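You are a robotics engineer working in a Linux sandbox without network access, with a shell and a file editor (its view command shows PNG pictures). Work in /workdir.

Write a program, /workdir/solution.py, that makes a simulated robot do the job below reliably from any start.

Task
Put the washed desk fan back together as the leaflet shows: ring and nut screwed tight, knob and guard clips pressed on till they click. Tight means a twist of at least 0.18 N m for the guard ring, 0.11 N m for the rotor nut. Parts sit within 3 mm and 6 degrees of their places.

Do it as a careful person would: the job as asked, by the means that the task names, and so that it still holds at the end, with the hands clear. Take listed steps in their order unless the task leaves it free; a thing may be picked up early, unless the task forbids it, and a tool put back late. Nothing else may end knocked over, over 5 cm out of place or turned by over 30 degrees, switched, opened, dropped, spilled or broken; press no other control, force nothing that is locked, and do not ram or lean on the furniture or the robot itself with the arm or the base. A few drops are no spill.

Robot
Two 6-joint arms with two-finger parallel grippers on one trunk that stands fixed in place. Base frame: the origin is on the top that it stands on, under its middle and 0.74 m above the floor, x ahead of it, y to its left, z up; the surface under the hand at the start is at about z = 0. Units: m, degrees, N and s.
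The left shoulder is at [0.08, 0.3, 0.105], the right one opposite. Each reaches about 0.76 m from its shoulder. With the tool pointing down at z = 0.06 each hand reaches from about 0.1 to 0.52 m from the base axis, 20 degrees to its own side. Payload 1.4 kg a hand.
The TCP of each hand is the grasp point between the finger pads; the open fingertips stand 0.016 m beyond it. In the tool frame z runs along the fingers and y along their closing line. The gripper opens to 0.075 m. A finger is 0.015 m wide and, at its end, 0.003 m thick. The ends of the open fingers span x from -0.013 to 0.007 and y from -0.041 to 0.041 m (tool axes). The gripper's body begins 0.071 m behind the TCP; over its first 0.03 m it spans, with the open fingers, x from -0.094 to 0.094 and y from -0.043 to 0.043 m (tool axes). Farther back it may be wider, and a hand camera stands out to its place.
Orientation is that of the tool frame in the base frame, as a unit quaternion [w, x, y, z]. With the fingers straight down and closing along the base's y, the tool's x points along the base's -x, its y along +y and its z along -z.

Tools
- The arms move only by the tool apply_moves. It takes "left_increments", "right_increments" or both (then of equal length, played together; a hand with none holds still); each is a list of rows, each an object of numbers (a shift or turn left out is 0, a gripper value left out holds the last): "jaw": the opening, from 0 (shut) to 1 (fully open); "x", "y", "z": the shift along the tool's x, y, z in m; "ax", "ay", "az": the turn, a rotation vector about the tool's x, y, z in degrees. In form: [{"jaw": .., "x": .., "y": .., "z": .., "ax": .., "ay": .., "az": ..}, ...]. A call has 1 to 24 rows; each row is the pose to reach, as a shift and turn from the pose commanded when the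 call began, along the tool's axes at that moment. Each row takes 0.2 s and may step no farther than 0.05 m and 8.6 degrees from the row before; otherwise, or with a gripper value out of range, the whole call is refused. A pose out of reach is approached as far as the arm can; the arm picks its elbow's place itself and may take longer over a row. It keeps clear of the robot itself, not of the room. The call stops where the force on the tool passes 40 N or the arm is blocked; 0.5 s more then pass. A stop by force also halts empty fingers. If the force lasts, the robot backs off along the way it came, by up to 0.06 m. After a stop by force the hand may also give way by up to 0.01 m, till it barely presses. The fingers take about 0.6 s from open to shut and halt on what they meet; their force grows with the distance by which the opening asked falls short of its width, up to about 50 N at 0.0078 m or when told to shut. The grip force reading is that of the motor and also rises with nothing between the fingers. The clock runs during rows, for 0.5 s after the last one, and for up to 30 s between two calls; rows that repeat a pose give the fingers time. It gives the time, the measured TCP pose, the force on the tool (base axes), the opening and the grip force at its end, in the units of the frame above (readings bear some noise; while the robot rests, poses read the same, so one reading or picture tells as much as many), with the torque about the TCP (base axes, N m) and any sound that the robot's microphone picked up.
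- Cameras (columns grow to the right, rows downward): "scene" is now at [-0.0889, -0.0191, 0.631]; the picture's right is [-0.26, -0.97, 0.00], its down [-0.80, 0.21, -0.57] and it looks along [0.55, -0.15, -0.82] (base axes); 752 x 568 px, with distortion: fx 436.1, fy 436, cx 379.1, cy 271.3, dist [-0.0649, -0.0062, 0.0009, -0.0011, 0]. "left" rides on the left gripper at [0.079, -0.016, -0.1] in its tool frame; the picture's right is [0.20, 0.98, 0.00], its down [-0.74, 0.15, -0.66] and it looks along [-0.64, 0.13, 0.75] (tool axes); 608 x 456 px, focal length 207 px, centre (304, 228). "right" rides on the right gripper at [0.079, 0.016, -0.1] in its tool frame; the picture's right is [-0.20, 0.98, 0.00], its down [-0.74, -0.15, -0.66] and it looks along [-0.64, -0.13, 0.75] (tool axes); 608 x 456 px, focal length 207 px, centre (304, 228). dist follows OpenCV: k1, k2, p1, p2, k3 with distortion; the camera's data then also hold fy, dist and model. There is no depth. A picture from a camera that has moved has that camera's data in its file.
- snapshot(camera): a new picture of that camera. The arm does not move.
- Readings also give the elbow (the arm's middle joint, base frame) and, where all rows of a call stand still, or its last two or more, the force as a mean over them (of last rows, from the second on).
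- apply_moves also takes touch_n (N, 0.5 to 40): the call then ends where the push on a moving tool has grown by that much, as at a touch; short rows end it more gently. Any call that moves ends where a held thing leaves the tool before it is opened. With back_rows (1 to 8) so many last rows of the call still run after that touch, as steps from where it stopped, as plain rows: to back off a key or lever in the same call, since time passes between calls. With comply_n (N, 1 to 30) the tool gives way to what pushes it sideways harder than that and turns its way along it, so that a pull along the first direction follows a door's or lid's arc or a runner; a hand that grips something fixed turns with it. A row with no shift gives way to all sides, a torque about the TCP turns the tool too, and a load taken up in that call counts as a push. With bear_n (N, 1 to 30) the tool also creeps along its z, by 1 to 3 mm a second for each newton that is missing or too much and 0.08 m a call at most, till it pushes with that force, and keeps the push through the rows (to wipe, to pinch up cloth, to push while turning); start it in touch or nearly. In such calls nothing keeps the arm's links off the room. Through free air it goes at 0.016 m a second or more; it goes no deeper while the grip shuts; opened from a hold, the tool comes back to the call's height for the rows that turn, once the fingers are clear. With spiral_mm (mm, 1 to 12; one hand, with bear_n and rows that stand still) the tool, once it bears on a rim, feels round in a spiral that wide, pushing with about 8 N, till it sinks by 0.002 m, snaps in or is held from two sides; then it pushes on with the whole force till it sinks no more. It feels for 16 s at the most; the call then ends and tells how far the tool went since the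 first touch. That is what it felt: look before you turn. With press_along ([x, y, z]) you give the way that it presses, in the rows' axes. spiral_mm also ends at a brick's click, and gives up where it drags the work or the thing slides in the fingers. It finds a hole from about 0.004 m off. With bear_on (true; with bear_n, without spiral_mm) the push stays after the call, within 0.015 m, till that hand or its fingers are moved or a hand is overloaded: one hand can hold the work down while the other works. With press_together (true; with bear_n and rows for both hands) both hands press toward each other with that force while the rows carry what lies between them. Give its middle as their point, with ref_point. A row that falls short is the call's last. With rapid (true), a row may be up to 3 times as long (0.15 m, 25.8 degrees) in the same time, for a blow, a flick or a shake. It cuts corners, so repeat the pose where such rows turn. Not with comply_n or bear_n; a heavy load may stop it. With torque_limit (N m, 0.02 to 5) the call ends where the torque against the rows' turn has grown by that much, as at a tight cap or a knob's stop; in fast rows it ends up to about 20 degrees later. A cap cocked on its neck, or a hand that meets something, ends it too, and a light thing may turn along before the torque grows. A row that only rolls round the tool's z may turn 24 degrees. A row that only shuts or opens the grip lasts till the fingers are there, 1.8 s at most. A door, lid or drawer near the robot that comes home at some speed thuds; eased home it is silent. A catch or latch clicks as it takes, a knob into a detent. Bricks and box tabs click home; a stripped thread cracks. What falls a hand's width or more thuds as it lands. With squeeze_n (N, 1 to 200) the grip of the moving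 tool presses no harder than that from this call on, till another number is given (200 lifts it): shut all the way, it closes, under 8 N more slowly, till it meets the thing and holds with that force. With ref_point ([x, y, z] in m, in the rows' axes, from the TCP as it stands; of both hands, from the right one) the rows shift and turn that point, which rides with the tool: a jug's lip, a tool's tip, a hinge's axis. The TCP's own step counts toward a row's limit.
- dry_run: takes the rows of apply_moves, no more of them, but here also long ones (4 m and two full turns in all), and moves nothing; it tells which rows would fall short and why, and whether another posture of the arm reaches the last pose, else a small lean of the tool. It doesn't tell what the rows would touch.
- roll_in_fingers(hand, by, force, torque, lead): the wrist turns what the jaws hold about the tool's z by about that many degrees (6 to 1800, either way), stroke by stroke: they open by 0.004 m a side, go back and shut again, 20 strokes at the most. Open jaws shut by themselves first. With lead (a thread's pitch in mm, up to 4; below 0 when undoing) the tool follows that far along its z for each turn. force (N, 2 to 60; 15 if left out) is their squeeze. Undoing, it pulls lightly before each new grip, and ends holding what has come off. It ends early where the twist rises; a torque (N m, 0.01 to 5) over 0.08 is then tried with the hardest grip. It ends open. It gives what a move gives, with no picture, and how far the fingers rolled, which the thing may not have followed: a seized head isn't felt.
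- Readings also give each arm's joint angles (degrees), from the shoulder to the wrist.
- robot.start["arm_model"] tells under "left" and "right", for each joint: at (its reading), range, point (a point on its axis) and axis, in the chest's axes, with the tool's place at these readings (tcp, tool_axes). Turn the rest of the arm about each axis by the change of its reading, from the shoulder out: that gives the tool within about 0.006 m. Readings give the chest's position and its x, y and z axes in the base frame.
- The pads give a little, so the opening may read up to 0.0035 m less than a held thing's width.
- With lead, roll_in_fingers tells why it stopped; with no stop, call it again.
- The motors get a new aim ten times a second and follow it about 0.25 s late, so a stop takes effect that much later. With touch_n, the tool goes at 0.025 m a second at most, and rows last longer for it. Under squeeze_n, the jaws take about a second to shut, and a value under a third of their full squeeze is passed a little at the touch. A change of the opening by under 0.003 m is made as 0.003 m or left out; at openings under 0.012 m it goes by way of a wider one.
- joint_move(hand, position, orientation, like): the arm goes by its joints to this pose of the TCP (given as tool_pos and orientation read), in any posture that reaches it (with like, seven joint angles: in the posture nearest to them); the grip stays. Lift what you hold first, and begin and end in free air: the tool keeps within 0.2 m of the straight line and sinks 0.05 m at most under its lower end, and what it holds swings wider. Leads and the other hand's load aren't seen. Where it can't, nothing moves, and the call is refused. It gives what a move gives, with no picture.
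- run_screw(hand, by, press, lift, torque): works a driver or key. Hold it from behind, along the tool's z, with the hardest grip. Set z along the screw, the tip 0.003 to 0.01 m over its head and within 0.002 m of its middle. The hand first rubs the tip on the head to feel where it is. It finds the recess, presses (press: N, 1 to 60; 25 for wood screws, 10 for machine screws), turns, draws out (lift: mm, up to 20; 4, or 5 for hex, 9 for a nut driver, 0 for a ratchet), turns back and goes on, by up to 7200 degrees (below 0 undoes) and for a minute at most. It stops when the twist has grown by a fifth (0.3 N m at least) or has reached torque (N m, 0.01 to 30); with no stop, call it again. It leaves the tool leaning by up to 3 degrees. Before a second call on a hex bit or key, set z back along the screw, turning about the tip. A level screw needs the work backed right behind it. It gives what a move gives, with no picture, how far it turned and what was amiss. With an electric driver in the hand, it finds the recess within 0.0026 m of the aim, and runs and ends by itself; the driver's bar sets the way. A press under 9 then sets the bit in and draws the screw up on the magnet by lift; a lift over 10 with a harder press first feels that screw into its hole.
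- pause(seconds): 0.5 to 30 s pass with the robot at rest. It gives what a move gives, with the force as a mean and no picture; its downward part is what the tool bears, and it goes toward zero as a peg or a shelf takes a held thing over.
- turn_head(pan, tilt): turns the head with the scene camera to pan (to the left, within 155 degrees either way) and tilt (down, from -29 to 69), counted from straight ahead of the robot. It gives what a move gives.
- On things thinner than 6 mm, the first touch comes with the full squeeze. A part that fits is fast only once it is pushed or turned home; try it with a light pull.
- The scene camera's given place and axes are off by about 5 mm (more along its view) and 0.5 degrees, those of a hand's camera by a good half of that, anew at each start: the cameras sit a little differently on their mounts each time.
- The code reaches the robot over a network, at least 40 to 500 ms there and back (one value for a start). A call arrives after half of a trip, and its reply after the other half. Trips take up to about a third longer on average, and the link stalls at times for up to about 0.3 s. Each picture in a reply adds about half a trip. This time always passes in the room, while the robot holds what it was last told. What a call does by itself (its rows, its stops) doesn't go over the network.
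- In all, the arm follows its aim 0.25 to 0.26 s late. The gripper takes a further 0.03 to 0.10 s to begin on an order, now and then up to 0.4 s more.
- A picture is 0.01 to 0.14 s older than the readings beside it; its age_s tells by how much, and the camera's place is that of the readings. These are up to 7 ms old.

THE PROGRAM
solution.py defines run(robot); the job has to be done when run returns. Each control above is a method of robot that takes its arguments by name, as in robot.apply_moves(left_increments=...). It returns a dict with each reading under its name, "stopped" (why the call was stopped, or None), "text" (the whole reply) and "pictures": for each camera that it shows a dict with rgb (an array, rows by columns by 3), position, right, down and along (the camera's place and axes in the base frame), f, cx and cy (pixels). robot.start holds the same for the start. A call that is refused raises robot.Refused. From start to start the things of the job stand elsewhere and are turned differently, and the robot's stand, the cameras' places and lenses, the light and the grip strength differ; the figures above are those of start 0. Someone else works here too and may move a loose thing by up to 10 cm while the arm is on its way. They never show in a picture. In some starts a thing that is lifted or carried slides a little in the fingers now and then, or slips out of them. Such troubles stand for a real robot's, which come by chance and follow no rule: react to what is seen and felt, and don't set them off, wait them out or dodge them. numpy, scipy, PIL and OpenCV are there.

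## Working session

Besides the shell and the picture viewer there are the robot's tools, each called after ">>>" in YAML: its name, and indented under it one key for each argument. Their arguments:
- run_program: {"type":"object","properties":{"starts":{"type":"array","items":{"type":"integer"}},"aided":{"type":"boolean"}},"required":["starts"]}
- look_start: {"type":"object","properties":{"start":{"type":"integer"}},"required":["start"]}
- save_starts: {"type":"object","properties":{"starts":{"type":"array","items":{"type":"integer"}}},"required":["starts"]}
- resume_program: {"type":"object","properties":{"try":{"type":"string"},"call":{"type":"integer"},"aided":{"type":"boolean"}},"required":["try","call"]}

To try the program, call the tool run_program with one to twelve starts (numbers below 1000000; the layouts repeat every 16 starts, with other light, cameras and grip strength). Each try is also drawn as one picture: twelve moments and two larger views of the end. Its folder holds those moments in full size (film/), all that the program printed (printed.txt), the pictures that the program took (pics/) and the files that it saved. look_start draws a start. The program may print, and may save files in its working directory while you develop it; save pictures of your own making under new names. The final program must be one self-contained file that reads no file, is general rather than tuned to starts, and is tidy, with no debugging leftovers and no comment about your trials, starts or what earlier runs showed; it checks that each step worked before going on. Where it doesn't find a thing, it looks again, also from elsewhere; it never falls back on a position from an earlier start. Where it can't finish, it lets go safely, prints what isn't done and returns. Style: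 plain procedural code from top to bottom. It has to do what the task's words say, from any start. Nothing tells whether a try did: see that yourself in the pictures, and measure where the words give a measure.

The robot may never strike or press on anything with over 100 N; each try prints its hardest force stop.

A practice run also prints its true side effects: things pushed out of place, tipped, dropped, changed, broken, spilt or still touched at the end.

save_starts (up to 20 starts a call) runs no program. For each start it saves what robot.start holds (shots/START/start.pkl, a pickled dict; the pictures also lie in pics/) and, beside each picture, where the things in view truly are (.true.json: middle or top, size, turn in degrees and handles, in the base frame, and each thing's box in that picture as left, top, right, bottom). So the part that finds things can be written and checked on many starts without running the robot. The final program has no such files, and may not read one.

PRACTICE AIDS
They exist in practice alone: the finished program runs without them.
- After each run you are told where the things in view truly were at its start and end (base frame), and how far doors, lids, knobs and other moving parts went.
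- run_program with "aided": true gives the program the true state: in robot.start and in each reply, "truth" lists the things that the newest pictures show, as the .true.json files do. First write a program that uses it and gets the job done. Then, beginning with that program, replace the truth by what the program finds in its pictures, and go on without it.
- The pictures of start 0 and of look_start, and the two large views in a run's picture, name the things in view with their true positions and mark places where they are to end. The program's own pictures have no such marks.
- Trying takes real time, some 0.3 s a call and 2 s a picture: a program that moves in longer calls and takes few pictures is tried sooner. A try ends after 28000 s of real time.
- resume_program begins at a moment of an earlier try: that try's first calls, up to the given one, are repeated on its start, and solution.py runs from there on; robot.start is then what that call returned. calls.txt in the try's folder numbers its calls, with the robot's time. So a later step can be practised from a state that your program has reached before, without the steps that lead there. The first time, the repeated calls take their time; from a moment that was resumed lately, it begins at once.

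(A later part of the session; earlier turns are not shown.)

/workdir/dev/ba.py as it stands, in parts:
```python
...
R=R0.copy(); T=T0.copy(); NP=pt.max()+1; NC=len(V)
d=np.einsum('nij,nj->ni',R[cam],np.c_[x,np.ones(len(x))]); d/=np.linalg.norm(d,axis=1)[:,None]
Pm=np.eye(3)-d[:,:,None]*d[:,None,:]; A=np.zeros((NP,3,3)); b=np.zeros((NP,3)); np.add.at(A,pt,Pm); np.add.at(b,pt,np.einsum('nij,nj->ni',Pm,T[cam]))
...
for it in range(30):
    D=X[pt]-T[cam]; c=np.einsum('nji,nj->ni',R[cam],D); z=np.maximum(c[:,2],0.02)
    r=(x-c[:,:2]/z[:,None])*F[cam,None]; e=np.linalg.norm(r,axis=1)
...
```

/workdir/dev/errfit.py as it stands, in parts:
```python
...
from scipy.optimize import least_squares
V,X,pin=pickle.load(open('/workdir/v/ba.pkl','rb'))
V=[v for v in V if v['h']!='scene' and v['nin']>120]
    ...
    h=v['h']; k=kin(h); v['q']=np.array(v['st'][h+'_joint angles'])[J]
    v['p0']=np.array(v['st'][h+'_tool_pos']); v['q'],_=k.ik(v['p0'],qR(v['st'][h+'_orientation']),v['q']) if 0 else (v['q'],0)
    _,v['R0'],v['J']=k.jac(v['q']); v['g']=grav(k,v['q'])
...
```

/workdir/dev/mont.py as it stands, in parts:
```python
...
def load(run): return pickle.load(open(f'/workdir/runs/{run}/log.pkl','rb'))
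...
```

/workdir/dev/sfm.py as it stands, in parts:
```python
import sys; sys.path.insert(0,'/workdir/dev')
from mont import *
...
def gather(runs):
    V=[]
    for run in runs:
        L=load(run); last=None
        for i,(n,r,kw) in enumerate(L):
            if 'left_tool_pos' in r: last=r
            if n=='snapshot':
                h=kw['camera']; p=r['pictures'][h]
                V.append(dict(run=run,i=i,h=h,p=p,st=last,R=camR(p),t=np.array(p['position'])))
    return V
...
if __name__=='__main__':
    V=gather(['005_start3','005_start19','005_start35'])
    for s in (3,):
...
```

```bash
mkdir -p /workdir/src && cd /workdir && cat > src/a_geometry.py <<'EOF'
"""Puts the washed desk fan back together in the order of its leaflet."""
import math

import cv2
import numpy as np
from scipy import ndimage, sparse
from scipy.sparse.csgraph import connected_components
from scipy.spatial.transform import Rotation

HANDS = ('left', 'right')
UP = np.array([0., 0., 1.])
MM = 0.001
DEG = math.pi / 180
NOW = {}    # the robot and its newest readings
ARM = {}    # per hand: joint model, calibration, command, load


# ---------------------------------------------------------------- geometry
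# A pose is a 4 x 4 matrix. Angles are in radians unless a name says otherwise.

def skew(v):
    return np.array([[0, -v[2], v[1]], [v[2], 0, -v[0]], [-v[1], v[0], 0]], float)


def rot(v):
    angle = math.sqrt(v[0] * v[0] + v[1] * v[1] + v[2] * v[2])
    k = skew(v)
    if angle < 1e-9:
        return np.eye(3) + k
    return np.eye(3) + math.sin(angle) / angle * k + (1 - math.cos(angle)) / angle ** 2 * k @ k


def rotvec(r):
    v = np.array([r[2, 1] - r[1, 2], r[0, 2] - r[2, 0], r[1, 0] - r[0, 1]]) / 2
    sin, cos = math.sqrt(v @ v), (r[0, 0] + r[1, 1] + r[2, 2] - 1) / 2
    if cos < -0.95:
        return Rotation.from_matrix(r).as_rotvec()
    return v if sin < 1e-9 else v * math.atan2(sin, cos) / sin


def pose(position=(0, 0, 0), rotation=None):
    t = np.eye(4)
    t[:3, 3] = position
    if rotation is not None:
        t[:3, :3] = rotation
    return t


def upright(position, yaw=0.):
    return pose(position, rot(UP * yaw))


def inv(t):
    return pose(-t[:3, :3].T @ t[:3, 3], t[:3, :3].T)


def apply(t, points):
    return np.asarray(points, float) @ t[:3, :3].T + t[:3, 3]


def nudged(t, step):
    """The pose shifted by step[:3] and turned about its own origin by step[3:]."""
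    return pose(t[:3, 3] + step[:3], rot(step[3:]) @ t[:3, :3])


def raised(t, height):
    return pose(t[:3, 3] + UP * height, t[:3, :3])


def gap(a, b):
    """The step that takes pose a to pose b."""
    return np.concatenate([b[:3, 3] - a[:3, 3], rotvec(b[:3, :3] @ a[:3, :3].T)])


def norm(v):
    return float(np.linalg.norm(v))


def wrap(angle, period=2 * math.pi):
    return (angle + period / 2) % period - period / 2


def yaw_of(t):
    return math.atan2(t[1, 0] - t[0, 1], t[0, 0] + t[1, 1])


def lean_of(t):
    return math.acos(max(-1., min(1., t[2, 2])))


def orthonormal(columns):
    u, _, vt = np.linalg.svd(np.array(columns, float).T)
    return u @ vt


def hand_axes(heading, tilt):
    """Tool axes with a level closing line, the fingers leaning from straight down toward the heading."""
    return rot(UP * heading) @ rot([0, -tilt, 0]) @ np.diag([-1., 1., -1.])


# -------------------------------------------------------------- kinematics
# The joint readings come from the motors. The links stand off them by an offset that is
# calibrated at each start, and bend a little under load.

JOINTS = [0, 1, 3, 4, 5, 6]
BEND = np.array([0.04, 0.04, 0.07, 0.12, 0.6, 0.3]) * DEG    # per N m
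PLAY = np.array([0.1, 0., 0., 0.03, 0.06, 0.03]) * DEG


def set_up_arm(hand, start):
    model = start['arm_model'][hand]
    chest = np.array(start['chest position'])
    axes = np.array(model['axis'])[JOINTS]
    arm = ARM[hand] = dict(
        at=np.radians(model['at'])[JOINTS], range=np.radians(model['range'])[JOINTS],
        point=np.array(model['point'])[JOINTS] + chest, axis=axes / np.linalg.norm(axes, axis=1)[:, None],
        tool=pose(model['tcp'] + chest, orthonormal(model['tool_axes'])),
        offset=np.zeros(6), shift=np.zeros(3), mount=np.eye(4), slack=np.zeros(6), load=None, jaw=1.)
    arm['k'] = np.array([skew(a) for a in arm['axis']])
    arm['kk'] = arm['k'] @ arm['k']
    arm['camera'] = inv(arm['tool']) @ given_pose(start['pictures'][hand])
    arm['aim'] = arm['q'] = arm['at'].copy()


def given_pose(picture):
    return pose(picture['position'], orthonormal([picture['right'], picture['down'], picture['along']]))


def chain(hand, q):
    """Tool pose, joint points and joint axes for these link angles."""
    arm = ARM[hand]
    d = (q - arm['at'])[:, None, None]
    turns = np.eye(3) + np.sin(d) * arm['k'] + (1 - np.cos(d)) * arm['kk']
    r, t = np.eye(3), np.zeros(3)
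    points, axes = np.empty((6, 3)), np.empty((6, 3))
    for i in range(6):
        points[i], axes[i] = r @ arm['point'][i] + t, r @ arm['axis'][i]
        r = r @ turns[i]
        t = points[i] - r @ arm['point'][i]
    return pose(t, r) @ arm['tool'], points, axes


def levers(point, points, axes):
    """Jacobian of a frame at this point."""
    d, a = (point - points).T, axes.T
    return np.array([a[1] * d[2] - a[2] * d[1], a[2] * d[0] - a[0] * d[2], a[0] * d[1] - a[1] * d[0], *a])


def jacobian(hand, q):
    tool, points, axes = chain(hand, q)
    return levers(tool[:3, 3], points, axes)


def weight_torques(tool, points, axes):
    centres = np.array([points[0], (points[1] + points[2]) / 2, (points[2] + points[3]) / 2, points[4], points[5],
                        apply(tool, [-0.035, 0, -0.095])])
    weights = 9.8 * np.array([0, 1.2, 0.9, 0.45, 0.4, 0.6])
    beyond = np.cumsum((weights[:, None] * centres)[::-1], 0)[::-1] - np.cumsum(weights[::-1])[::-1, None] * points
    return axes[:, 1] * beyond[:, 0] - axes[:, 0] * beyond[:, 1]


def link_angles(hand, q, slack=0.):
    return q + ARM[hand]['offset'] + BEND * weight_torques(*chain(hand, q)) + slack


def true_tool(hand, q, slack=0.):
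    tool = chain(hand, link_angles(hand, q, slack))[0]
    tool[:3, 3] += ARM[hand]['shift']
    return tool


def solve_chain(hand, target, q):
    for _ in range(25):
        tool, points, axes = chain(hand, q)
        error = gap(tool, target)
        if np.abs(error).max() < 2e-5:
            return q
        j = levers(tool[:3, 3], points, axes)
        step = np.linalg.solve(j.T @ j + 1e-5 * np.eye(6), j.T @ error)
        q = q + step * min(1., 0.5 / np.abs(step).max())
    return None


def motor_angles(hand, target, near=None):
    """Motor angles that truly bring the tool to this pose, or None."""
    arm = ARM[hand]
    target = pose(target[:3, 3] - arm['shift'], target[:3, :3])
    if near is None:
        near = np.array([bearing(hand, target[:3, 3]) * arm['axis'][0, 2], 0.35, 1.4, 1., math.pi / 2, 0.])
    links = solve_chain(hand, target, near)
    if links is None:
        return None
    return 2 * (links - arm['offset']) + arm['offset'] - link_angles(hand, links - arm['offset'])


def margin(hand, q):
    """How far the joints are from their ends."""
    if q is None:
        return -1.
    ends = ARM[hand]['range']
    return float(min((q - ends[:, 0]).min(), (ends[:, 1] - q).min(), q[2] - 18 * DEG))


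def bearing(hand, point):
    d = np.asarray(point)[:2] - ARM[hand]['point'][0, :2]
    return math.atan2(d[1], d[0])


def reach(hand, point):
    return norm(np.asarray(point)[:2] - ARM[hand]['point'][0, :2])


def around(hand, angle, radius, height):
    return np.append(ARM[hand]['point'][0, :2] + radius * np.array([math.cos(angle), math.sin(angle)]), height)
EOF
cat > src/b_motion.py <<'EOF'


# ------------------------------------------------------------------ motion

def call(name, **arguments):
    reply = getattr(NOW['robot'], name)(**arguments)
    if 'left_tool_pos' in reply:
        take_readings(reply)
    return reply


def take_readings(reply):
    NOW['reply'] = reply
    for hand in HANDS:
        arm = ARM[hand]
        w, x, y, z = reply[hand + '_orientation']
        read = pose(reply[hand + '_tool_pos'], Rotation.from_quat([x, y, z, w]).as_matrix())
        q = np.radians(reply[hand + '_joint angles'])[JOINTS]
        tool, points, axes = chain(hand, q)
        weight = np.array([1 / 1e-4] * 3 + [1 / 8e-4] * 3)
        j = levers(tool[:3, 3], points, axes) * weight[:, None]
        q = q + np.linalg.solve(j.T @ j + np.eye(6) / 6e-4 ** 2, j.T @ (gap(tool, read) * weight))
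        moved = np.abs(q - arm['q']) > 0.08 * DEG
        arm['slack'] = np.clip(arm['slack'] - (q - arm['q']) * moved, -PLAY, PLAY)
        arm['q'] = q


def tool_now(hand):
    return true_tool(hand, ARM[hand]['q'], ARM[hand]['slack'])


def rows_for(hand, aims, jaw):
    start = chain(hand, ARM[hand]['aim'])[0]
    rows = []
    for q in aims:
        t = inv(start) @ chain(hand, q)[0]
        values = np.concatenate([t[:3, 3], np.degrees(rotvec(t[:3, :3]))])
        rows.append(dict(zip(('x', 'y', 'z', 'ax', 'ay', 'az'), map(float, values))))
        if jaw is not None:
            rows[-1]['jaw'] = float(min(1., max(0., jaw)))
    return rows


def play(paths, jaw=None, **options):
    """Sends each hand through its list of joint aims. Tells whether it ran without a stop."""
    length = max(len(path) for path in paths.values())
    paths = {hand: list(path) + [path[-1]] * (length - len(path)) for hand, path in paths.items()}
    for first in range(0, length, 24):
        rows = {hand + '_increments': rows_for(hand, path[first:first + 24], jaw) for hand, path in paths.items()}
        reply = call('apply_moves', **rows, **options)
        short = reply['stopped'] or 'out of reach' in reply['text']
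        for hand, path in paths.items():
            ARM[hand]['aim'] = ARM[hand]['q'] if short else path[first:first + 24][-1]
        if short:
            return False
    return True


def in_steps(hand, corners, stride=0.035, swing=7.5 * DEG):
    """Joint aims along these corners, no two farther apart than a row may step."""
    path = []
    for a, b in zip([ARM[hand]['aim']] + list(corners), corners):
        tools = [chain(hand, a + (b - a) * k / 4)[0] for k in range(5)]
        steps = [gap(s, t) for s, t in zip(tools, tools[1:])]
        count = max(1, math.ceil(4 * max(max(norm(s[:3]) / stride, norm(s[3:]) / swing) for s in steps)))
        path += [a + (b - a) * k / count for k in range(1, count + 1)]
    return path
EOF
cat > dev/devlib.py <<'EOF'
# development glue: loads src/*.py into one namespace and logs all calls
import glob, pickle, time, os, sys
for _f in sorted(glob.glob('/workdir/src/*.py')):
    exec(compile(open(_f).read(), _f, 'exec'), globals())
np.set_printoptions(precision=2, suppress=True, linewidth=170)
LOG = []
class Logged:
    def __init__(s, robot): s._r = robot; s.start = robot.start; s.Refused = robot.Refused; LOG.clear(); LOG.append(('start', robot.start, None))
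    def __getattr__(s, n):
        def f(**kw):
            r = getattr(s._r, n)(**kw); LOG.append((n, r, kw)); return r
        return f
def begin(robot):
    NOW['robot'] = Logged(robot)
    for h in HANDS: set_up_arm(h, robot.start)
    take_readings(robot.start)
def save(): pickle.dump(LOG, open('log.pkl', 'wb'))
def truth(name, r=None):
    if r is None: r = [x[1] for x in LOG if 'truth' in x[1]][-1]
    return [x for x in r['truth'] if x['name'] == name]
EOF
cat > solution.py <<'EOF'
import sys
sys.path.insert(0, '/workdir/dev')
from devlib import *
def rep(h, tag):
    a = ARM[h]; r = NOW['reply']; w = np.r_[r[h + '_ft_force'], r[h + '_wrist_torque']]
    print('%-6s' % tag, 'err', gap(chain(h, a['q'])[0], chain(h, a['aim'])[0])[:3] * 1e3, 'lag', (a['aim'] - a['q']) / DEG, 'tau', -jacobian(h, a['q']).T @ w, w[:3])
def run(robot):
    begin(robot); h = 'right'
    A = motor_angles(h, pose(around(h, 0.2, 0.25, 0.25), hand_axes(0.2, 0.6)))
    B = motor_angles(h, pose(around(h, 0.25, 0.48, 0.2), hand_axes(0.25, 0.55)))
    for stride in (0.035, 0.01):
        play({h: in_steps(h, [A])})
        play({h: in_steps(h, [B], stride)}); rep(h, 'B')
        for n in (1, 1, 2, 4): play({h: [B] * n}); rep(h, 'h%d' % n)
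    t = chain(h, B)[0]
    call('joint_move', hand=h, position=list(t[:3, 3]), orientation=list(np.roll(Rotation.from_matrix(t[:3, :3]).as_quat(), 1))); rep(h, 'jm')
    play({h: in_steps(h, [A])})
    # press on the bare table
    T = pose(around(h, 1.05, 0.3, 0.06), hand_axes(1.05, 0.3))
    play({h: in_steps(h, [motor_angles(h, raised(T, 0.1)), motor_angles(h, T)])}, jaw=0)
    for z in list(range(30, -22, -4)) + list(range(-14, 30, 8)):
        play({h: in_steps(h, [motor_angles(h, raised(T, z * MM - 0.06))])}); rep(h, '%d %.1f' % (z, NOW['reply'][h + '_tool_pos'][2] * 1e3))
    save()
EOF
```

```text
(no output)
```

>>> run_program:
  starts: [3]

```text
start 3: the program ran to its end; ended at 43 s after 35 calls; force stops 0; side effects: none; picture: runs/007_start3/film.png
truly, at the start (base frame, m): desk fan body middle [0.422, -0.052, 0.084], turned -90.0 degrees; rear guard middle [0.376, 0.378, 0.036], turned -179.0 degrees; fan rotor middle [0.304, -0.279, 0.02], turned -55.0 degrees; front guard middle [0.447, -0.432, 0.029], turned -90.0 degrees; speed knob middle [0.245, 0.217, 0.013], turned -8.0 degrees; guard ring middle [0.475, 0.165, 0.011], turned -90.0 degrees; rotor nut middle [0.407, 0.185, 0.015], turned -52.0 degrees; guard clip middle [0.202, 0.264, 0.007], turned 85.0 degrees; guard clip middle [0.329, 0.165, 0.013], turned 155.0 degrees; guard clip middle [0.464, -0.311, 0.013], turned 121.0 degrees; guard clip middle [0.327, -0.431, 0.013], turned -129.0 degrees; left fan tray middle [0.385, 0.275, 0.006], turned -90.0 degrees; right fan tray middle [0.385, -0.365, 0.006], turned -90.0 degrees; daisy t-shirt middle [0.332, 0.587, 0.044], its own corners (two of the hem, then the upper outer ends) [[0.34, 0.493, 0.003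], [0.314, 0.597, 0.002], [0.461, 0.506, 0.012], [0.273, 0.518, 0.001]], the middle of its top edge [0.364, 0.697, 0.005], 12% lying open; desk fan leaflet middle [0.647, -0.045, 0.133], turned -90.0 degrees
truly, at the end (base frame, m): desk fan body middle [0.422, -0.052, 0.084], turned -90.0 degrees; rear guard middle [0.376, 0.378, 0.036], turned -179.0 degrees; fan rotor middle [0.304, -0.279, 0.02], turned -55.0 degrees; front guard middle [0.447, -0.432, 0.029], turned -90.0 degrees; speed knob middle [0.245, 0.217, 0.013], turned -8.0 degrees; guard ring middle [0.475, 0.165, 0.011], turned -90.0 degrees; rotor nut middle [0.407, 0.185, 0.015], turned -52.0 degrees; guard clip middle [0.202, 0.264, 0.007], turned 85.0 degrees; guard clip middle [0.329, 0.165, 0.013], turned 155.0 degrees; guard clip middle [0.464, -0.311, 0.013], turned 121.0 degrees; left fan tray middle [0.385, 0.275, 0.006], turned -90.0 degrees; daisy t-shirt middle [0.332, 0.587, 0.044], its own corners (two of the hem, then the upper outer ends) [[0.34, 0.493, 0.003], [0.314, 0.597, 0.002], [0.461, 0.506, 0.012], [0.273, 0.518, 0.001]], the middle of its top edge [0.364, 0.697, 0.005], 12% lying open; right fan tray middle [0.385, -0.365, 0.006], turned -90.0 degrees; desk fan leaflet middle [0.647, -0.045, 0.133], turned -90.0 degrees
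45 -0.31 -0.08 -0.22] tau [-0.11  0.26  0.28 -0.01  0.04  0.  ] [-0.2  0.3  1.2]
26 32.4 err [ 0.02 -0.83 -3.71] lag [-0.1   0.6   0.2  -0.29 -0.09 -0.2 ] tau [-0.03  0.31  0.27 -0.    0.01 -0.  ] [-0.1  0.   1.2]
22 29.0 err [-0.3  -1.76 -4.23] lag [-0.13  0.5   0.43 -0.37 -0.08 -0.21] tau [ 0.08  0.19  0.02 -0.16 -0.08  0.  ] [-0.1 -0.6  1. ]
18 24.1 err [-0.47 -0.93 -3.37] lag [-0.03  0.56  0.15 -0.16 -0.08 -0.18] tau [-0.07 -0.08 -0.34 -0.26  0.04 -0.05] [-0.8 -0.7  0.1]
14 20.2 err [-0.76 -1.14 -3.61] lag [-0.02  0.51  0.27 -0.25 -0.12 -0.17] tau [-0.03  0.36  0.23 -0.1   0.01 -0.05] [-0.4 -0.2  1.6]
10 16.6 err [-0.66 -1.15 -3.99] lag [-0.04  0.54  0.35 -0.39 -0.11 -0.18] tau [-0.43  0.74  0.78  0.15  0.22 -0.05] [-1.   1.   2.6]
6 15.1 err [-0.65 -1.8  -6.44] lag [-0.07  0.79  0.67 -0.84 -0.07 -0.2 ] tau [-0.26  1.93  1.84  0.27  0.11 -0.03] [-0.6  0.7  6.8]
2 15.0 err [ -0.71  -1.77 -10.39] lag [-0.06  1.22  1.2  -1.8  -0.07 -0.19] tau [-0.21  2.76  2.64  0.42  0.1  -0.1 ] [-0.6  0.8  9.6]
-2 14.9 err [ -0.66  -1.76 -14.34] lag [-0.04  1.68  1.71 -2.77 -0.01 -0.18] tau [-0.45  3.14  2.83  0.31  0.22 -0.07] [-1.4  0.6 11.2]
-6 14.7 err [ -0.63  -1.68 -18.07] lag [-0.05  2.62  1.54 -2.95 -0.04 -0.2 ] tau [-0.49  3.75  2.93 -0.04  0.27 -0.08] [-2.4 -0.9 14.1]
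-10 14.5 err [ -0.45  -1.69 -21.95] lag [-0.09  3.09  2.01 -3.93 -0.06 -0.21] tau [-0.23  4.76  3.38 -0.27  0.14 -0.07] [-2.6 -2.8 18. ]
-14 14.3 err [ -0.56  -1.51 -25.88] lag [-0.02  3.86  2.14 -4.51  0.01 -0.19] tau [-0.26  5.24  3.93 -0.15  0.15 -0.06] [-2.5 -2.5 19.8]
-18 14.1 err [ -0.64  -1.52 -29.61] lag [-0.01  4.4   2.5  -5.33  0.01 -0.19] tau [-0.2   6.19  4.23 -0.49  0.06 -0.03] [-3.4 -4.5 23.7]
-14 14.3 err [ -0.63  -1.43 -25.78] lag [-0.    3.9   2.06 -4.42  0.01 -0.19] tau [-0.44  4.81  2.61 -0.88  0.19 -0.08] [-4.8 -5.2 18.9]
-6 14.6 err [ -0.79  -1.32 -18.04] lag [ 0.04  2.97  1.08 -2.47  0.03 -0.17] tau [-0.28  3.14  1.76 -0.61  0.11 -0.05] [-3.  -3.2 12.6]
2 14.9 err [ -0.8   -1.26 -10.26] lag [ 0.05  2.06  0.1  -0.6   0.02 -0.17] tau [-0.18  1.33 -0.05 -0.9   0.1  -0.07] [-3.  -3.8  6.1]
10 15.2 err [ 0.49  0.16 -2.68] lag [-0.    1.23 -0.83  0.67  0.07 -0.19] tau [ 0.11 -0.07 -0.81 -0.62 -0.04 -0.  ] [-1.1 -2.6  0.5]
18 20.0 err [ 0.89 -0.27  0.7 ] lag [-0.1   0.26 -0.5   0.58  0.08 -0.17] tau [ 0.18 -0.38 -0.36 -0.01 -0.05  0.01] [ 0.5 -0.3 -1.5]
26 23.6 err [1.74 2.3  5.2 ] lag [-0.01 -0.38 -0.79  0.57  0.07 -0.13] tau [ 0.22 -0.6  -0.48  0.04 -0.12  0.01] [ 0.7 -0.1 -2.4]
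```

```bash
cd /workdir && head -12 runs/007_start3/printed.txt
```

```text
B      err [5.49 0.7  1.84] lag [-0.08  1.53 -2.74  0.82 -0.09 -0.4 ] tau [ 0.16 -1.4  -2.66 -2.33 -0.06  0.02] [-8.  -2.4 -4.9]
h1     err [5.5  0.7  1.68] lag [-0.08  1.55 -2.73  0.82 -0.09 -0.4 ] tau [-0.11 -0.68 -1.76 -1.72  0.05  0.01] [-6.2 -1.4 -2.8]
h1     err [5.43 0.7  1.68] lag [-0.07  1.54 -2.72  0.83 -0.09 -0.4 ] tau [ 0.21 -0.43 -1.31 -1.35 -0.06 -0.02] [-4.7 -1.6 -1.9]
h2     err [5.43 0.62 1.68] lag [-0.08  1.54 -2.72  0.83 -0.08 -0.4 ] tau [ 0.09 -1.19 -1.85 -1.51 -0.04  0.02] [-4.7 -1.4 -3.5]
h4     err [5.44 0.62 1.6 ] lag [-0.08  1.55 -2.71  0.83 -0.08 -0.4 ] tau [ 0.2  -0.92 -1.5  -1.24 -0.08  0.05] [-4.  -1.5 -2.9]
B      err [ 4.22  1.25 -0.15] lag [ 0.04  1.1  -1.61  0.27  0.   -0.23] tau [-0.07 -0.85 -1.83 -1.73  0.03  0.  ] [-6.  -1.4 -3.1]
h1     err [ 4.22  1.17 -0.15] lag [ 0.03  1.1  -1.61  0.27  0.   -0.24] tau [-0.06 -0.75 -1.44 -1.32  0.01  0.  ] [-4.4 -1.  -2.5]
h1     err [ 4.22  1.17 -0.23] lag [ 0.03  1.1  -1.61  0.27  0.   -0.24] tau [ 0.28 -0.61 -1.56 -1.53 -0.1   0.04] [-5.4 -2.  -2.6]
h2     err [ 4.23  1.08 -0.23] lag [ 0.02  1.1  -1.6   0.27  0.   -0.24] tau [ 0.45 -1.14 -1.65 -1.3  -0.13  0.06] [-3.8 -2.  -3.3]
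h4     err [ 4.1   1.07 -0.16] lag [ 0.03  1.07 -1.57  0.27  0.   -0.24] tau [ 0.47 -0.76 -1.32 -1.15 -0.15  0.08] [-3.5 -2.  -2.4]
jm     err [ 1.83  1.08 -2.39] lag [ 0.08  0.76 -0.72  0.22 -0.02 -0.21] tau [ 0.48 -1.1  -1.84 -1.56 -0.12  0.02] [-5.  -2.3 -3.6]
30 36.5 err [-0.25 -1.87 -3.75] lag [-0.14  0.37  0.45 -0.31 -0.08 -0.22] tau [-0.11  0.26  0.28 -0.01  0.04  0.  ] [-0.2  0.3  1.2]
```

```bash
cd /workdir && cat > solution.py <<'EOF'
import sys
sys.path.insert(0, '/workdir/dev')
from devlib import *
def rep(h, tag):
    a = ARM[h]; r = NOW['reply']; w = np.r_[r[h + '_ft_force'], r[h + '_wrist_torque']]
    print('%-6s %.1f' % (tag, r['clock']), 'err', gap(chain(h, a['q'])[0], chain(h, a['aim'])[0])[:3] * 1e3, 'lag', (a['aim'] - a['q']) / DEG, w[:3])
def run(robot):
    begin(robot); h = 'right'
    A = motor_angles(h, pose(around(h, 0.2, 0.25, 0.25), hand_axes(0.2, 0.6)))
    B = motor_angles(h, pose(around(h, 0.25, 0.48, 0.2), hand_axes(0.25, 0.55)))
    for e in (1e-5, 3e-4, 1.5e-3):
        play({h: in_steps(h, [A])}); rep(h, 'A')
        play({h: in_steps(h, [B])}); rep(h, 'B')
        for n in (2, 2, 4): play({h: [B + [e * (k % 2), 0, 0, 0, 0, 0] for k in range(1, n + 1)]}); rep(h, 'h%d' % n)
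    play({h: in_steps(h, [A])}); rep(h, 'A')
    P = in_steps(h, [B]); a = P[-2]
    play({h: P[:-1] + [B + (a - B) * f for f in (0.5, 0.25, 0.12, 0.06, 0.03, 0)]}); rep(h, 'ease')
    for q in (A, B, A):
        t = chain(h, q)[0]
        call('joint_move', hand=h, position=list(t[:3, 3]), orientation=list(np.roll(Rotation.from_matrix(t[:3, :3]).as_quat(), 1))); ARM[h]['aim'] = q; rep(h, 'jm')
    play({h: in_steps(h, [B])}); rep(h, 'B')
    for z in range(1, 8):
        play({h: [motor_angles(h, raised(true_tool(h, B), -z * 0.004))]}); rep(h, 'down')
    save()
EOF
```

```text
(no output)
```

>>> run_program:
  starts: [3]

```text
start 3: the program ran to its end; ended at 42 s after 28 calls; force stops 0; side effects: none; picture: runs/008_start3/film.png
truly, at the start (base frame, m): desk fan body middle [0.422, -0.052, 0.084], turned -90.0 degrees; rear guard middle [0.376, 0.378, 0.036], turned -179.0 degrees; fan rotor middle [0.304, -0.279, 0.02], turned -55.0 degrees; front guard middle [0.447, -0.432, 0.029], turned -90.0 degrees; speed knob middle [0.245, 0.217, 0.013], turned -8.0 degrees; guard ring middle [0.475, 0.165, 0.011], turned -90.0 degrees; rotor nut middle [0.407, 0.185, 0.015], turned -52.0 degrees; guard clip middle [0.202, 0.264, 0.007], turned 85.0 degrees; guard clip middle [0.329, 0.165, 0.013], turned 155.0 degrees; guard clip middle [0.464, -0.311, 0.013], turned 121.0 degrees; guard clip middle [0.327, -0.431, 0.013], turned -129.0 degrees; left fan tray middle [0.385, 0.275, 0.006], turned -90.0 degrees; right fan tray middle [0.385, -0.365, 0.006], turned -90.0 degrees; daisy t-shirt middle [0.332, 0.587, 0.044], its own corners (two of the hem, then the upper outer ends) [[0.34, 0.493, 0.003], [0.314, 0.597, 0.002], [0.461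, 0.506, 0.012], [0.273, 0.518, 0.001]], the middle of its top edge [0.364, 0.697, 0.005], 12% lying open; desk fan leaflet middle [0.647, -0.045, 0.133], turned -90.0 degrees
truly, at the end (base frame, m): desk fan body middle [0.422, -0.052, 0.084], turned -90.0 degrees; rear guard middle [0.376, 0.378, 0.036], turned -179.0 degrees; fan rotor middle [0.304, -0.279, 0.02], turned -55.0 degrees; front guard middle [0.447, -0.432, 0.029], turned -90.0 degrees; speed knob middle [0.245, 0.217, 0.013], turned -8.0 degrees; guard ring middle [0.475, 0.165, 0.011], turned -90.0 degrees; rotor nut middle [0.407, 0.185, 0.015], turned -52.0 degrees; guard clip middle [0.202, 0.264, 0.007], turned 85.0 degrees; guard clip middle [0.329, 0.165, 0.013], turned 155.0 degrees; guard clip middle [0.464, -0.311, 0.013], turned 121.0 degrees; left fan tray middle [0.385, 0.275, 0.006], turned -90.0 degrees; desk fan leaflet middle [0.647, -0.045, 0.133], turned -90.0 degrees; right fan tray middle [0.385, -0.365, 0.006], turned -90.0 degrees; daisy t-shirt middle [0.332, 0.587, 0.044], its own corners (two of the hem, then the upper outer ends) [[0.34, 0.493, 0.003], [0.314, 0.597, 0.002], [0.461, 0.506, 0.012], [0.273, 0.518, 0.001]], the middle of its top edge [0.364, 0.697, 0.005], 12% lying open
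rr [5.96 0.81 2.38] lag [-0.15  1.75 -3.2   1.06 -0.31 -0.4 ] [-1.7 -0.7 -0.1]
h2     5.0 err [5.37 0.4  2.19] lag [-0.17  1.61 -2.96  1.03 -0.27 -0.42] [-5.9 -1.3 -2.7]
h2     6.1 err [5.38 0.4  2.1 ] lag [-0.17  1.61 -2.95  1.02 -0.27 -0.42] [-4.5 -1.6 -1.7]
h4     7.5 err [5.44 0.22 2.36] lag [-0.19  1.6  -2.97  1.02 -0.27 -0.42] [-4.1 -1.5 -2.6]
A      9.7 err [-4.46 -4.09 -0.13] lag [-0.84 -0.49  0.07  0.98 -0.28 -0.23] [2.2 0.2 4.4]
B      11.9 err [ 2.44  3.05 -1.08] lag [ 0.26  0.61 -0.64 -0.16 -0.08 -0.09] [-8.5 -1.2 -5.7]
h2     12.9 err [ 0.73  2.39 -2.61] lag [ 0.23  0.36 -0.01 -0.16 -0.09 -0.09] [-4.9 -1.3 -3.5]
h2     13.9 err [ 0.68  2.3  -2.65] lag [ 0.22  0.33  0.05 -0.19 -0.09 -0.09] [-4.2 -0.7 -2.1]
h4     15.4 err [-0.21  1.84 -2.62] lag [ 0.2   0.09  0.41 -0.25 -0.09 -0.1 ] [-4.5 -0.9 -2.9]
A      17.6 err [-5.03 -1.54 -0.84] lag [-0.05 -0.65  0.39  0.74  0.1   0.01] [ 2.7 -0.8  3.9]
B      20.0 err [ 0.05  1.71 -0.92] lag [ 0.24 -0.57  1.28 -1.06  0.11 -0.01] [-8.7 -2.1 -5.6]
h2     21.0 err [-0.12  1.17 -1.34] lag [ 0.17 -0.58  1.38 -1.05  0.1   0.02] [-1.5 -0.7 -0.2]
h2     22.0 err [-0.53  0.87  0.75] lag [ 0.15 -0.46  0.66 -0.49  0.1   0.01] [ 3.  -0.3  2. ]
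h4     23.5 err [-0.47  0.54  2.57] lag [ 0.11 -0.43  0.22 -0.23  0.11 -0.01] [1.2 0.4 0.7]
A      25.7 err [-3.66 -1.66 -1.91] lag [-0.24 -0.14  0.17  0.85 -0.09 -0.1 ] [ 0.3  0.7 -0.2]
ease   28.9 err [ 0.8   0.2  -2.86] lag [ 0.05  0.15  0.4  -0.36  0.09 -0.19] [-3.4 -1.3 -1.2]
jm     30.3 err [-3.53 -1.75 -2.16] lag [-0.12 -0.16  0.25  0.76  0.18  0.09] [1.1 0.3 1.7]
jm     31.7 err [ 3.77  2.49 -0.26] lag [ 0.19  1.   -1.42  0.16 -0.01 -0.22] [-9.2 -3.3 -6.2]
jm     33.3 err [-3.55 -2.12 -2.52] lag [-0.34 -0.27  0.44  0.63  0.    0.18] [1.1 1.1 1.2]
B      35.7 err [ 4.06  2.39 -1.13] lag [ 0.17  0.96 -1.13 -0.09 -0.03 -0.22] [-9.2 -3.  -5.6]
down   36.5 err [ 0.51  1.47 -2.69] lag [ 0.17  0.47 -0.23  0.12 -0.01 -0.18] [2.2 1.3 2.7]
down   37.4 err [0.31 1.68 0.05] lag [ 0.2   0.05 -0.04 -0.14 -0.01 -0.18] [3.1 1.1 4.1]
down   38.2 err [-0.73  1.05  2.86] lag [ 0.15 -0.32 -0.05  0.02 -0.02 -0.19] [8.3 1.4 4.9]
down   39.0 err [-0.14  1.11  6.17] lag [ 0.15 -0.52 -0.35  0.   -0.   -0.16] [6.5 1.7 2.7]
down   39.8 err [-0.62  1.13  6.09] lag [ 0.16 -0.51 -0.38  0.16 -0.01 -0.15] [5.9 0.8 1.9]
down   40.6 err [-0.95  1.14  5.96] lag [ 0.18 -0.62 -0.19  0.09  0.01 -0.19] [6.5 1.2 3.4]
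down   41.5 err [-0.25  1.36  6.61] lag [ 0.19 -0.46 -0.56  0.23  0.01 -0.19] [5.1 1.  3.2]
```

```bash
cd /workdir && cat > src/c_cameras.py <<'EOF'


# ----------------------------------------------------------------- cameras

HEAD = dict(mount=np.eye(4))


def make_view(name, picture):
    view = dict(name=name, rgb=picture['rgb'], given=given_pose(picture), clock=NOW['reply']['clock'],
                f=np.array([picture['f'], picture.get('fy', picture['f'])]),
                centre=np.array([picture['cx'], picture['cy']]), dist=np.array(picture.get('dist', np.zeros(5))),
                arms={h: (ARM[h]['q'].copy(), ARM[h]['slack'].copy(), NOW['reply'][h + '_finger_gap']) for h in HANDS})
    view['pose'] = modelled_pose(view)
    return view


def look(name):
    return make_view(name, call('snapshot', camera=name)['pictures'][name])


def modelled_pose(view):
    """Where the camera truly was, by the calibration."""
    name = view['name']
    if name == 'scene':
        return view['given'] @ HEAD['mount']
    q, slack, _ = view['arms'][name]
    return true_tool(name, q, slack) @ ARM[name]['camera'] @ ARM[name]['mount']


def to_pixels(view, local):
    """Pixels of points given in the camera's frame."""
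    xy = local[..., :2] / np.maximum(local[..., 2:], 1e-3)
    if view['name'] == 'scene':
        k1, k2, p1, p2, k3 = view['dist']
        x, y = xy[..., 0], xy[..., 1]
        r2 = np.minimum(x * x + y * y, 2.)
        scale = 1 + r2 * (k1 + r2 * (k2 + r2 * k3))
        xy = np.stack([x * scale + 2 * p1 * x * y + p2 * (r2 + 2 * x * x),
                       y * scale + p1 * (r2 + 2 * y * y) + 2 * p2 * x * y], -1)
    return xy * view['f'] + view['centre'] - 0.5


def project(view, points):
    return to_pixels(view, apply(inv(view['pose']), points))


def rays(view, pixels):
    """Directions of these pixels in the camera's frame, with a depth of one."""
    pixels = np.asarray(pixels, float).reshape(-1, 2)
    local = np.ones((len(pixels), 3))
    local[:, :2] = (pixels + 0.5 - view['centre']) / view['f']
    for _ in range(6 if view['name'] == 'scene' else 0):
        local[:, :2] += (pixels - to_pixels(view, local)) / view['f']
    return local


def on_level(view, pixels, height):
    """Where the rays of these pixels meet a level plane."""
    d = rays(view, pixels) @ view['pose'][:3, :3].T
    origin = view['pose'][:3, 3]
    return origin + d * ((height - origin[2]) / np.minimum(d[:, 2:], -1e-3))


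def sample(image, pixels):
    pixels = np.asarray(pixels, np.float32)
    return cv2.remap(image, pixels[..., 0], pixels[..., 1], cv2.INTER_LINEAR, borderMode=cv2.BORDER_REPLICATE)


def inside(view, pixels, border=2):
    height, width = view['rgb'].shape[:2]
    return np.all((pixels > border) & (pixels < np.array([width, height]) - 1 - border), -1)


# ------------------------------------------------------------- calibration
# Marks on the room, seen from several postures, give the joint offsets and the camera mounts.

def find_marks(view):
    """Finds features in the picture as turned to face straight ahead, where they look alike from all postures."""
    facing = orthonormal([[0, -1, 0], [-0.34, 0, -0.94], [0.94, 0, -0.34]])
    focal, centre = (420., [500, 60]) if view['name'] == 'scene' else (300., [560, 330])
    turn = view['pose'][:3, :3].T @ facing
    grid = np.stack([*np.meshgrid(np.arange(1120.), np.arange(800.)), np.ones((800, 1120))], -1)
    grid[..., :2] = (grid[..., :2] - centre) / focal
    local = grid @ turn.T
    pixels = to_pixels(view, local).astype(np.float32)
    grey = cv2.cvtColor(view['rgb'], cv2.COLOR_RGB2GRAY)
    free = np.ones_like(grey)
    if view['name'] != 'scene':
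        free[175:] = cv2.erode(np.uint8(cv2.blur(grey, (7, 7)) > 0.5 * np.median(grey)), np.ones((13, 13)))[175:]
        free[275:, 125:485] = 0
    mask = np.uint8(inside(view, pixels, 4) & (local[..., 2] > 0.3 * np.linalg.norm(local, axis=-1))) * sample(free, pixels)
    turned = cv2.remap(grey, pixels[..., 0], pixels[..., 1], cv2.INTER_CUBIC)
    sift = cv2.SIFT_create(1500, contrastThreshold=0.025, enable_precise_upscale=True)
    points, view['looks'] = sift.detectAndCompute(turned, mask)
    local = np.array([[(k.pt[0] - centre[0]) / focal, (k.pt[1] - centre[1]) / focal, 1] for k in points]).reshape(-1, 3) @ turn.T
    view['marks'] = local[:, :2] / local[:, 2:]
    view['matches'] = {}


def match_marks(a, b):
    if min(len(a['marks']), len(b['marks'])) < 20:
        return np.zeros((0, 2), int)
    pairs = np.array([(m.queryIdx, m.trainIdx) for m, n in cv2.BFMatcher().knnMatch(a['looks'], b['looks'], k=2)
                      if m.distance < 0.72 * n.distance], int).reshape(-1, 2)
    if len(pairs) < 15:
        return pairs[:0]
    _, fits = cv2.findEssentialMat(a['marks'][pairs[:, 0]], b['marks'][pairs[:, 1]], np.eye(3), cv2.RANSAC, 0.999, 0.005)
    return pairs[fits.ravel() > 0] if fits is not None and fits.sum() >= 15 else pairs[:0]


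def mark_tracks(views):
    """For each sighting of a mark that three or more views share: the view, the mark and where it was seen."""
    first = np.cumsum([0] + [len(v['marks']) for v in views])
    links = []
    for i, a in enumerate(views):
        nearest = sorted(range(i), key=lambda k: norm(gap(a['pose'], views[k]['pose']) * ([1] * 3 + [0.1] * 3)))
        for k in nearest[:6] + nearest[6::3]:
            if k not in a['matches']:
                a['matches'][k] = match_marks(a, views[k])
        links += [pairs + [first[i], first[k]] for k, pairs in a['matches'].items()]
    links = np.vstack(links)
    _, mark = connected_components(sparse.coo_matrix((np.ones(len(links)), links.T), (first[-1],) * 2), directed=False)
    seer = np.repeat(np.arange(len(views)), np.diff(first))
    count = np.bincount(mark)
    keep = ((count >= 3) & (np.bincount(np.unique(np.c_[mark, seer], axis=0)[:, 0]) >= 0.85 * count))[mark]
    return seer[keep], np.unique(mark[keep], return_inverse=True)[1], np.vstack([v['marks'] for v in views])[keep]


def sum_by(index, values, count):
    picker = sparse.csr_matrix((np.ones(len(index)), (index, np.arange(len(index)))), (count, len(index)))
    return (picker @ values.reshape(len(index), -1)).reshape(count, *values.shape[1:])


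def calibration_values():
    mount = lambda t: gap(np.eye(4), t)
    return np.concatenate([np.concatenate([mount(ARM[h]['mount']), ARM[h]['offset'], ARM[h]['shift']]) for h in HANDS]
                          + [mount(HEAD['mount'])])


def set_calibration(values):
    for hand, v in zip(HANDS, values[:30].reshape(2, 15)):
        ARM[hand].update(mount=nudged(np.eye(4), v[:6]), offset=v[6:12], shift=v[12:])
    HEAD['mount'] = nudged(np.eye(4), values[30:])


def calibration_levers(view):
    """How the view's modelled pose changes with each calibration value."""
    j = np.zeros((6, 36))
    first = 30 if view['name'] == 'scene' else 15 * HANDS.index(view['name'])
    t = modelled_pose(view)
    j[:3, first:first + 3] = j[3:, first + 3:first + 6] = t[:3, :3]
    if view['name'] != 'scene':
        _, points, axes = chain(view['name'], link_angles(view['name'], view['arms'][view['name']][0]))
        j[:, first + 6:first + 12] = levers(t[:3, 3], points, axes)
        j[:3, first + 12:first + 15] = np.eye(3)
    return j


def calibrate(views):
    """Bundle adjustment of marks, views and calibration. Returns how many sightings fit in each view."""
    for view in views:
        if 'marks' not in view:
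            find_marks(view)
    seer, mark, seen = mark_tracks(views)
    n_views, n_marks = len(views), mark.max() + 1
    poses = np.array([modelled_pose(v) for v in views])
    focal = np.array([v['f'][0] for v in views])[seer, None]
    d = np.einsum('nij,nj->ni', poses[seer, :3, :3], np.c_[seen, np.ones(len(seen))])
    across = np.eye(3) - d[:, :, None] * d[:, None] / (d * d).sum(1)[:, None, None]
    guess = poses[seer, :3, 3] + 0.5 * d
    marks = np.linalg.solve(sum_by(mark, across + 0.002 * np.eye(3), n_marks),
                            sum_by(mark, across @ poses[seer, :3, 3:] + 0.002 * guess[..., None], n_marks))[..., 0]
    doubt = np.array(2 * ([3 * MM] * 3 + [0.25 * DEG] * 3 + [4 * DEG] * 6 + [8 * MM, 4 * MM, 1.5 * MM])
                     + [5 * MM] * 3 + [0.5 * DEG] * 3)
    wobble = np.array([0.35 * MM] * 3 + [0.07 * DEG] * 3)
    for turn in range(22):
        arms = marks[mark] - poses[seer, :3, 3]
        local = np.einsum('nji,nj->ni', poses[seer, :3, :3], arms)
        depth = np.maximum(local[:, 2:], 0.02)
        miss = (seen - local[:, :2] / depth) * focal
        size, scale = np.linalg.norm(miss, axis=1), max(0.4, 25 * 0.7 ** turn)
        weight = ((local[:, 2] > 0.04) * (size < max(3., 20 * scale)) / (1 + (size / scale) ** 2) / scale ** 2)[:, None, None]
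        lens = np.concatenate([np.broadcast_to(np.eye(2), (len(seen), 2, 2)), (-local[:, :2] / depth)[..., None]], 2)
        by_mark = lens * (focal / depth)[..., None] @ poses[seer, :3, :3].transpose(0, 2, 1)
        by_view = np.concatenate([-by_mark, np.cross(by_mark, arms[:, None])], 2)
        mark_t, view_t = weight * by_mark.transpose(0, 2, 1), weight * by_view.transpose(0, 2, 1)
        spread = np.linalg.inv(sum_by(mark, mark_t @ by_mark, n_marks) + 30 * np.eye(3))
        pull = sum_by(mark, mark_t @ miss[..., None], n_marks)
        ties = sum_by(mark * n_views + seer, view_t @ by_mark, n_marks * n_views).reshape(n_marks, -1, 3)
        h, g = np.zeros((6 * n_views + 36,) * 2), np.zeros(6 * n_views + 36)
        h[:-36, :-36] -= np.tensordot(ties @ spread, ties, ([0, 2], [0, 2]))
        g[:-36] = sum_by(seer, view_t @ miss[..., None], n_views).ravel() - (ties @ spread @ pull).sum(0).ravel()
        for k, block in enumerate(sum_by(seer, view_t @ by_view, n_views)):
            h[6 * k:6 * k + 6, 6 * k:6 * k + 6] += block
            j = np.zeros((6, len(g)))
            j[:, 6 * k:6 * k + 6], j[:, -36:] = np.eye(6), -calibration_levers(views[k])
            j /= wobble[:, None]
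            h += j.T @ j
            g += j.T @ (gap(poses[k], modelled_pose(views[k])) / wobble)
        h[-36:, -36:] += np.diag(doubt ** -2.)
        g[-36:] -= calibration_values() / doubt ** 2
        step = np.linalg.solve(h, g)
        marks += (spread @ (pull - ties.transpose(0, 2, 1) @ step[:-36, None]))[..., 0]
        poses = np.array([nudged(t, s) for t, s in zip(poses, step[:-36].reshape(-1, 6))])
        set_calibration(calibration_values() + step[-36:])
    for view, t in zip(views, poses):
        view['pose'] = t
    return np.bincount(seer, size < 1., n_views)
EOF
cat >> dev/devlib.py <<'EOF'
def replay(run):
    """Views of a logged run, by call number."""
    L = pickle.load(open(f'/workdir/runs/{run}/log.pkl', 'rb')); V = {}
    for h in HANDS: set_up_arm(h, L[0][1])
    HEAD['mount'] = np.eye(4)
    for i, (n, r, kw) in enumerate(L):
        if 'left_tool_pos' in r: take_readings(r)
        if n == 'snapshot': V[i] = make_view(kw['camera'], r['pictures'][kw['camera']]); V[i]['i'] = i
    return L, V
EOF
cd dev; cat > t_cal.py <<'EOF'
from devlib import *
import pickle
SV,X,pin=pickle.load(open('/workdir/v/ba.pkl','rb'))
for run in ('005_start3','005_start35'):
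    L,V=replay(run); ks=sorted(V)
    ref={v['i']:pose(v['Tt'],v['Rt']) for v in SV if v['run']==run and v['nin']>100}
    for name,sel in (('all',ks[::2]),('8a',ks[0:8]+ks[36:44]+ks[-1:]),('8b',ks[10:18]+ks[46:54]+ks[-1:]),('6+2',ks[18:24]+ks[27:29]+ks[54:60]+ks[63:65]+ks[-1:])):
        set_calibration(np.zeros(36))
        vs=[dict(V[k]) for k in sel]; t=time.time(); n=calibrate(vs); c=calibration_values()
        print(run,name,'%.1fs'%(time.time()-t),n.astype(int)[::3])
        for v in c[:30].reshape(2,15): print('   ',v[:3]*1e3,v[3:12]/DEG,v[12:]*1e3)
        print('   head',c[30:33]*1e3,c[33:]/DEG)
        T=[(h,true_tool(h,motor_angles(h,pose(around(h,s*.6,.38,z),hand_axes(s*.6,.3))))) for h,s in (('left',-1),('right',1)) for z in (.02,.15)]
        if name=='all': Q=[(h,motor_angles(h,t),t) for h,t in T]
        else: print('   tool diff',[np.round(gap(t,true_tool(h,q))[:3]*1e3,1) for h,q,t in Q])
EOF
python3 t_cal.py
```

```text
005_start3 all 17.9s [285 326 273 311 339  52 346 314 361 427 444  26 199]
    [ 1.51  2.14 -0.4 ] [ 0.07 -0.01 -0.06 -0.39  0.17 -0.11  2.29  0.01 -0.4 ] [ 4.21 -0.47 -0.72]
    [-0.07 -2.95  0.99] [-0.02  0.1   0.05  0.98  0.2  -0.44 -2.04  2.87  5.22] [-11.28   0.45   0.38]
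   head [-0.01 -4.51 -1.31] [-0.43 -0.06 -0.33]
005_start3 8a 5.7s [139 310 238 449 223 382]
    [ 1.29  1.98 -0.46] [ 0.15  0.07  0.03 -0.52  0.34 -0.26  2.24 -0.16 -0.46] [ 4.18 -0.27  0.11]
    [-0.09 -2.63  0.19] [-0.07  0.07  0.09  0.97  0.19 -0.48 -1.96  2.85  5.25] [-9.57  0.21 -0.41]
   head [-0.07 -3.7  -1.32] [-0.33 -0.06 -0.28]
   tool diff [array([0.9, 0.1, 0.5]), array([0.9, 0. , 0.5]), array([ 1.6, -0.3, -0.5]), array([ 1.5, -0.4, -0.5])]
005_start3 8b 5.4s [209 132 237 207 257 181]
    [1.9  1.2  0.01] [ 0.12  0.09  0.03 -0.4  -0.16  0.85  1.73 -0.06 -0.3 ] [ 4.55 -1.17  0.52]
    [-0.4  -3.16  0.73] [ 0.05  0.08  0.11  0.89  0.29 -0.3  -2.24  2.77  5.12] [-11.37   0.9   -0.57]
   head [-0.41 -2.42  1.22] [-0.42 -0.04 -0.37]
   tool diff [array([-2. ,  0.7, -0.9]), array([-0.9, -0. , -1.2]), array([ 0. ,  0.1, -2.1]), array([ 0.5,  0.3, -2.1])]
005_start3 6+2 5.8s [181 285   1 233  17   6]
    [ 2.08  1.88 -0.98] [ 0.11  0.   -0.06 -0.37  0.1   0.24  2.03  0.06 -0.33] [ 5.48 -0.86 -0.33]
    [ 0.04 -2.56  1.34] [-0.01  0.04  0.05  1.01  0.04 -0.02 -2.24  2.83  5.2 ] [-10.25   0.64   0.38]
   head [-0.34 -1.1   1.63] [-0.21 -0.05 -0.35]
   tool diff [array([ 0.5,  0.1, -0.7]), array([ 1. , -0.3, -0.7]), array([-0.3, -0.3, -0.8]), array([ 0.2, -0. , -0.9])]
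005_start35 all 16.0s [257 285 213 249 327  36 283 303 366 396 415  15 158]
    [-0.63  1.21  4.51] [-0.27 -0.17 -0.16 -0.77  0.11  0.21  2.   -0.   -0.64] [ 1.47  1.02 -0.69]
    [ 1.66 -0.21  6.52] [ 0.11  0.01 -0.04  1.35  0.21 -0.15 -2.31  2.84  5.43] [-10.43   1.09   0.84]
   head [ 3.25 -1.47  3.63] [-0.38  0.27 -0.43]
005_start35 8a 5.9s [118 288 185 387 253 305]
    [-0.91  1.11  4.58] [-0.16 -0.02 -0.   -0.85  0.29 -0.26  2.19 -0.24 -0.65] [0.79 0.77 0.07]
    [1.82 0.75 6.33] [ 0.05  0.02  0.01  1.32  0.33 -0.62 -1.9   2.83  5.41] [-9.96  1.28 -0.08]
   head [ 3.18 -2.78  2.3 ] [-0.4   0.27 -0.39]
   tool diff [array([ 0.6, -1.3,  1.8]), array([ 0.1, -0.9,  1.9]), array([1.2, 0.4, 0.2]), array([0.6, 0. , 0.3])]
005_start35 8b 6.0s [219 119 207 217 246 200]
    [-0.26  1.    5.07] [-0.29 -0.07 -0.06 -0.69 -0.03  0.65  1.87 -0.06 -0.53] [0.95 0.46 0.  ]
    [ 1.24 -0.44  6.23] [ 0.08 -0.02 -0.02  1.33  0.29 -0.23 -2.22  2.76  5.42] [-10.73   1.59   0.26]
   head [ 3.15 -0.87  4.79] [-0.45  0.29 -0.44]
   tool diff [array([-2.5, -0.2, -0.4]), array([-1.9, -0.6, -0.5]), array([-0.4,  0.6, -0.8]), array([-0.4,  0.6, -0.7])]
005_start35 6+2 7.2s [167 253   2 268  24   0]
    [-0.32  0.83  4.37] [-0.21 -0.16 -0.15 -0.88  0.11  0.02  2.14  0.03 -0.62] [ 1.19 -0.07 -0.07]
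    [2.17 0.43 6.99] [ 0.14  0.06  0.03  1.45  0.08 -0.26 -2.05  2.9   5.39] [-9.31  1.32  0.41]
   head [1.9  0.19 4.96] [-0.22  0.3  -0.45]
   tool diff [array([ 0.6, -0.7,  1.5]), array([ 0.3, -0.5,  1.5]), array([0.6, 0.5, 0.8]), array([0.2, 0.2, 0.8])]
```

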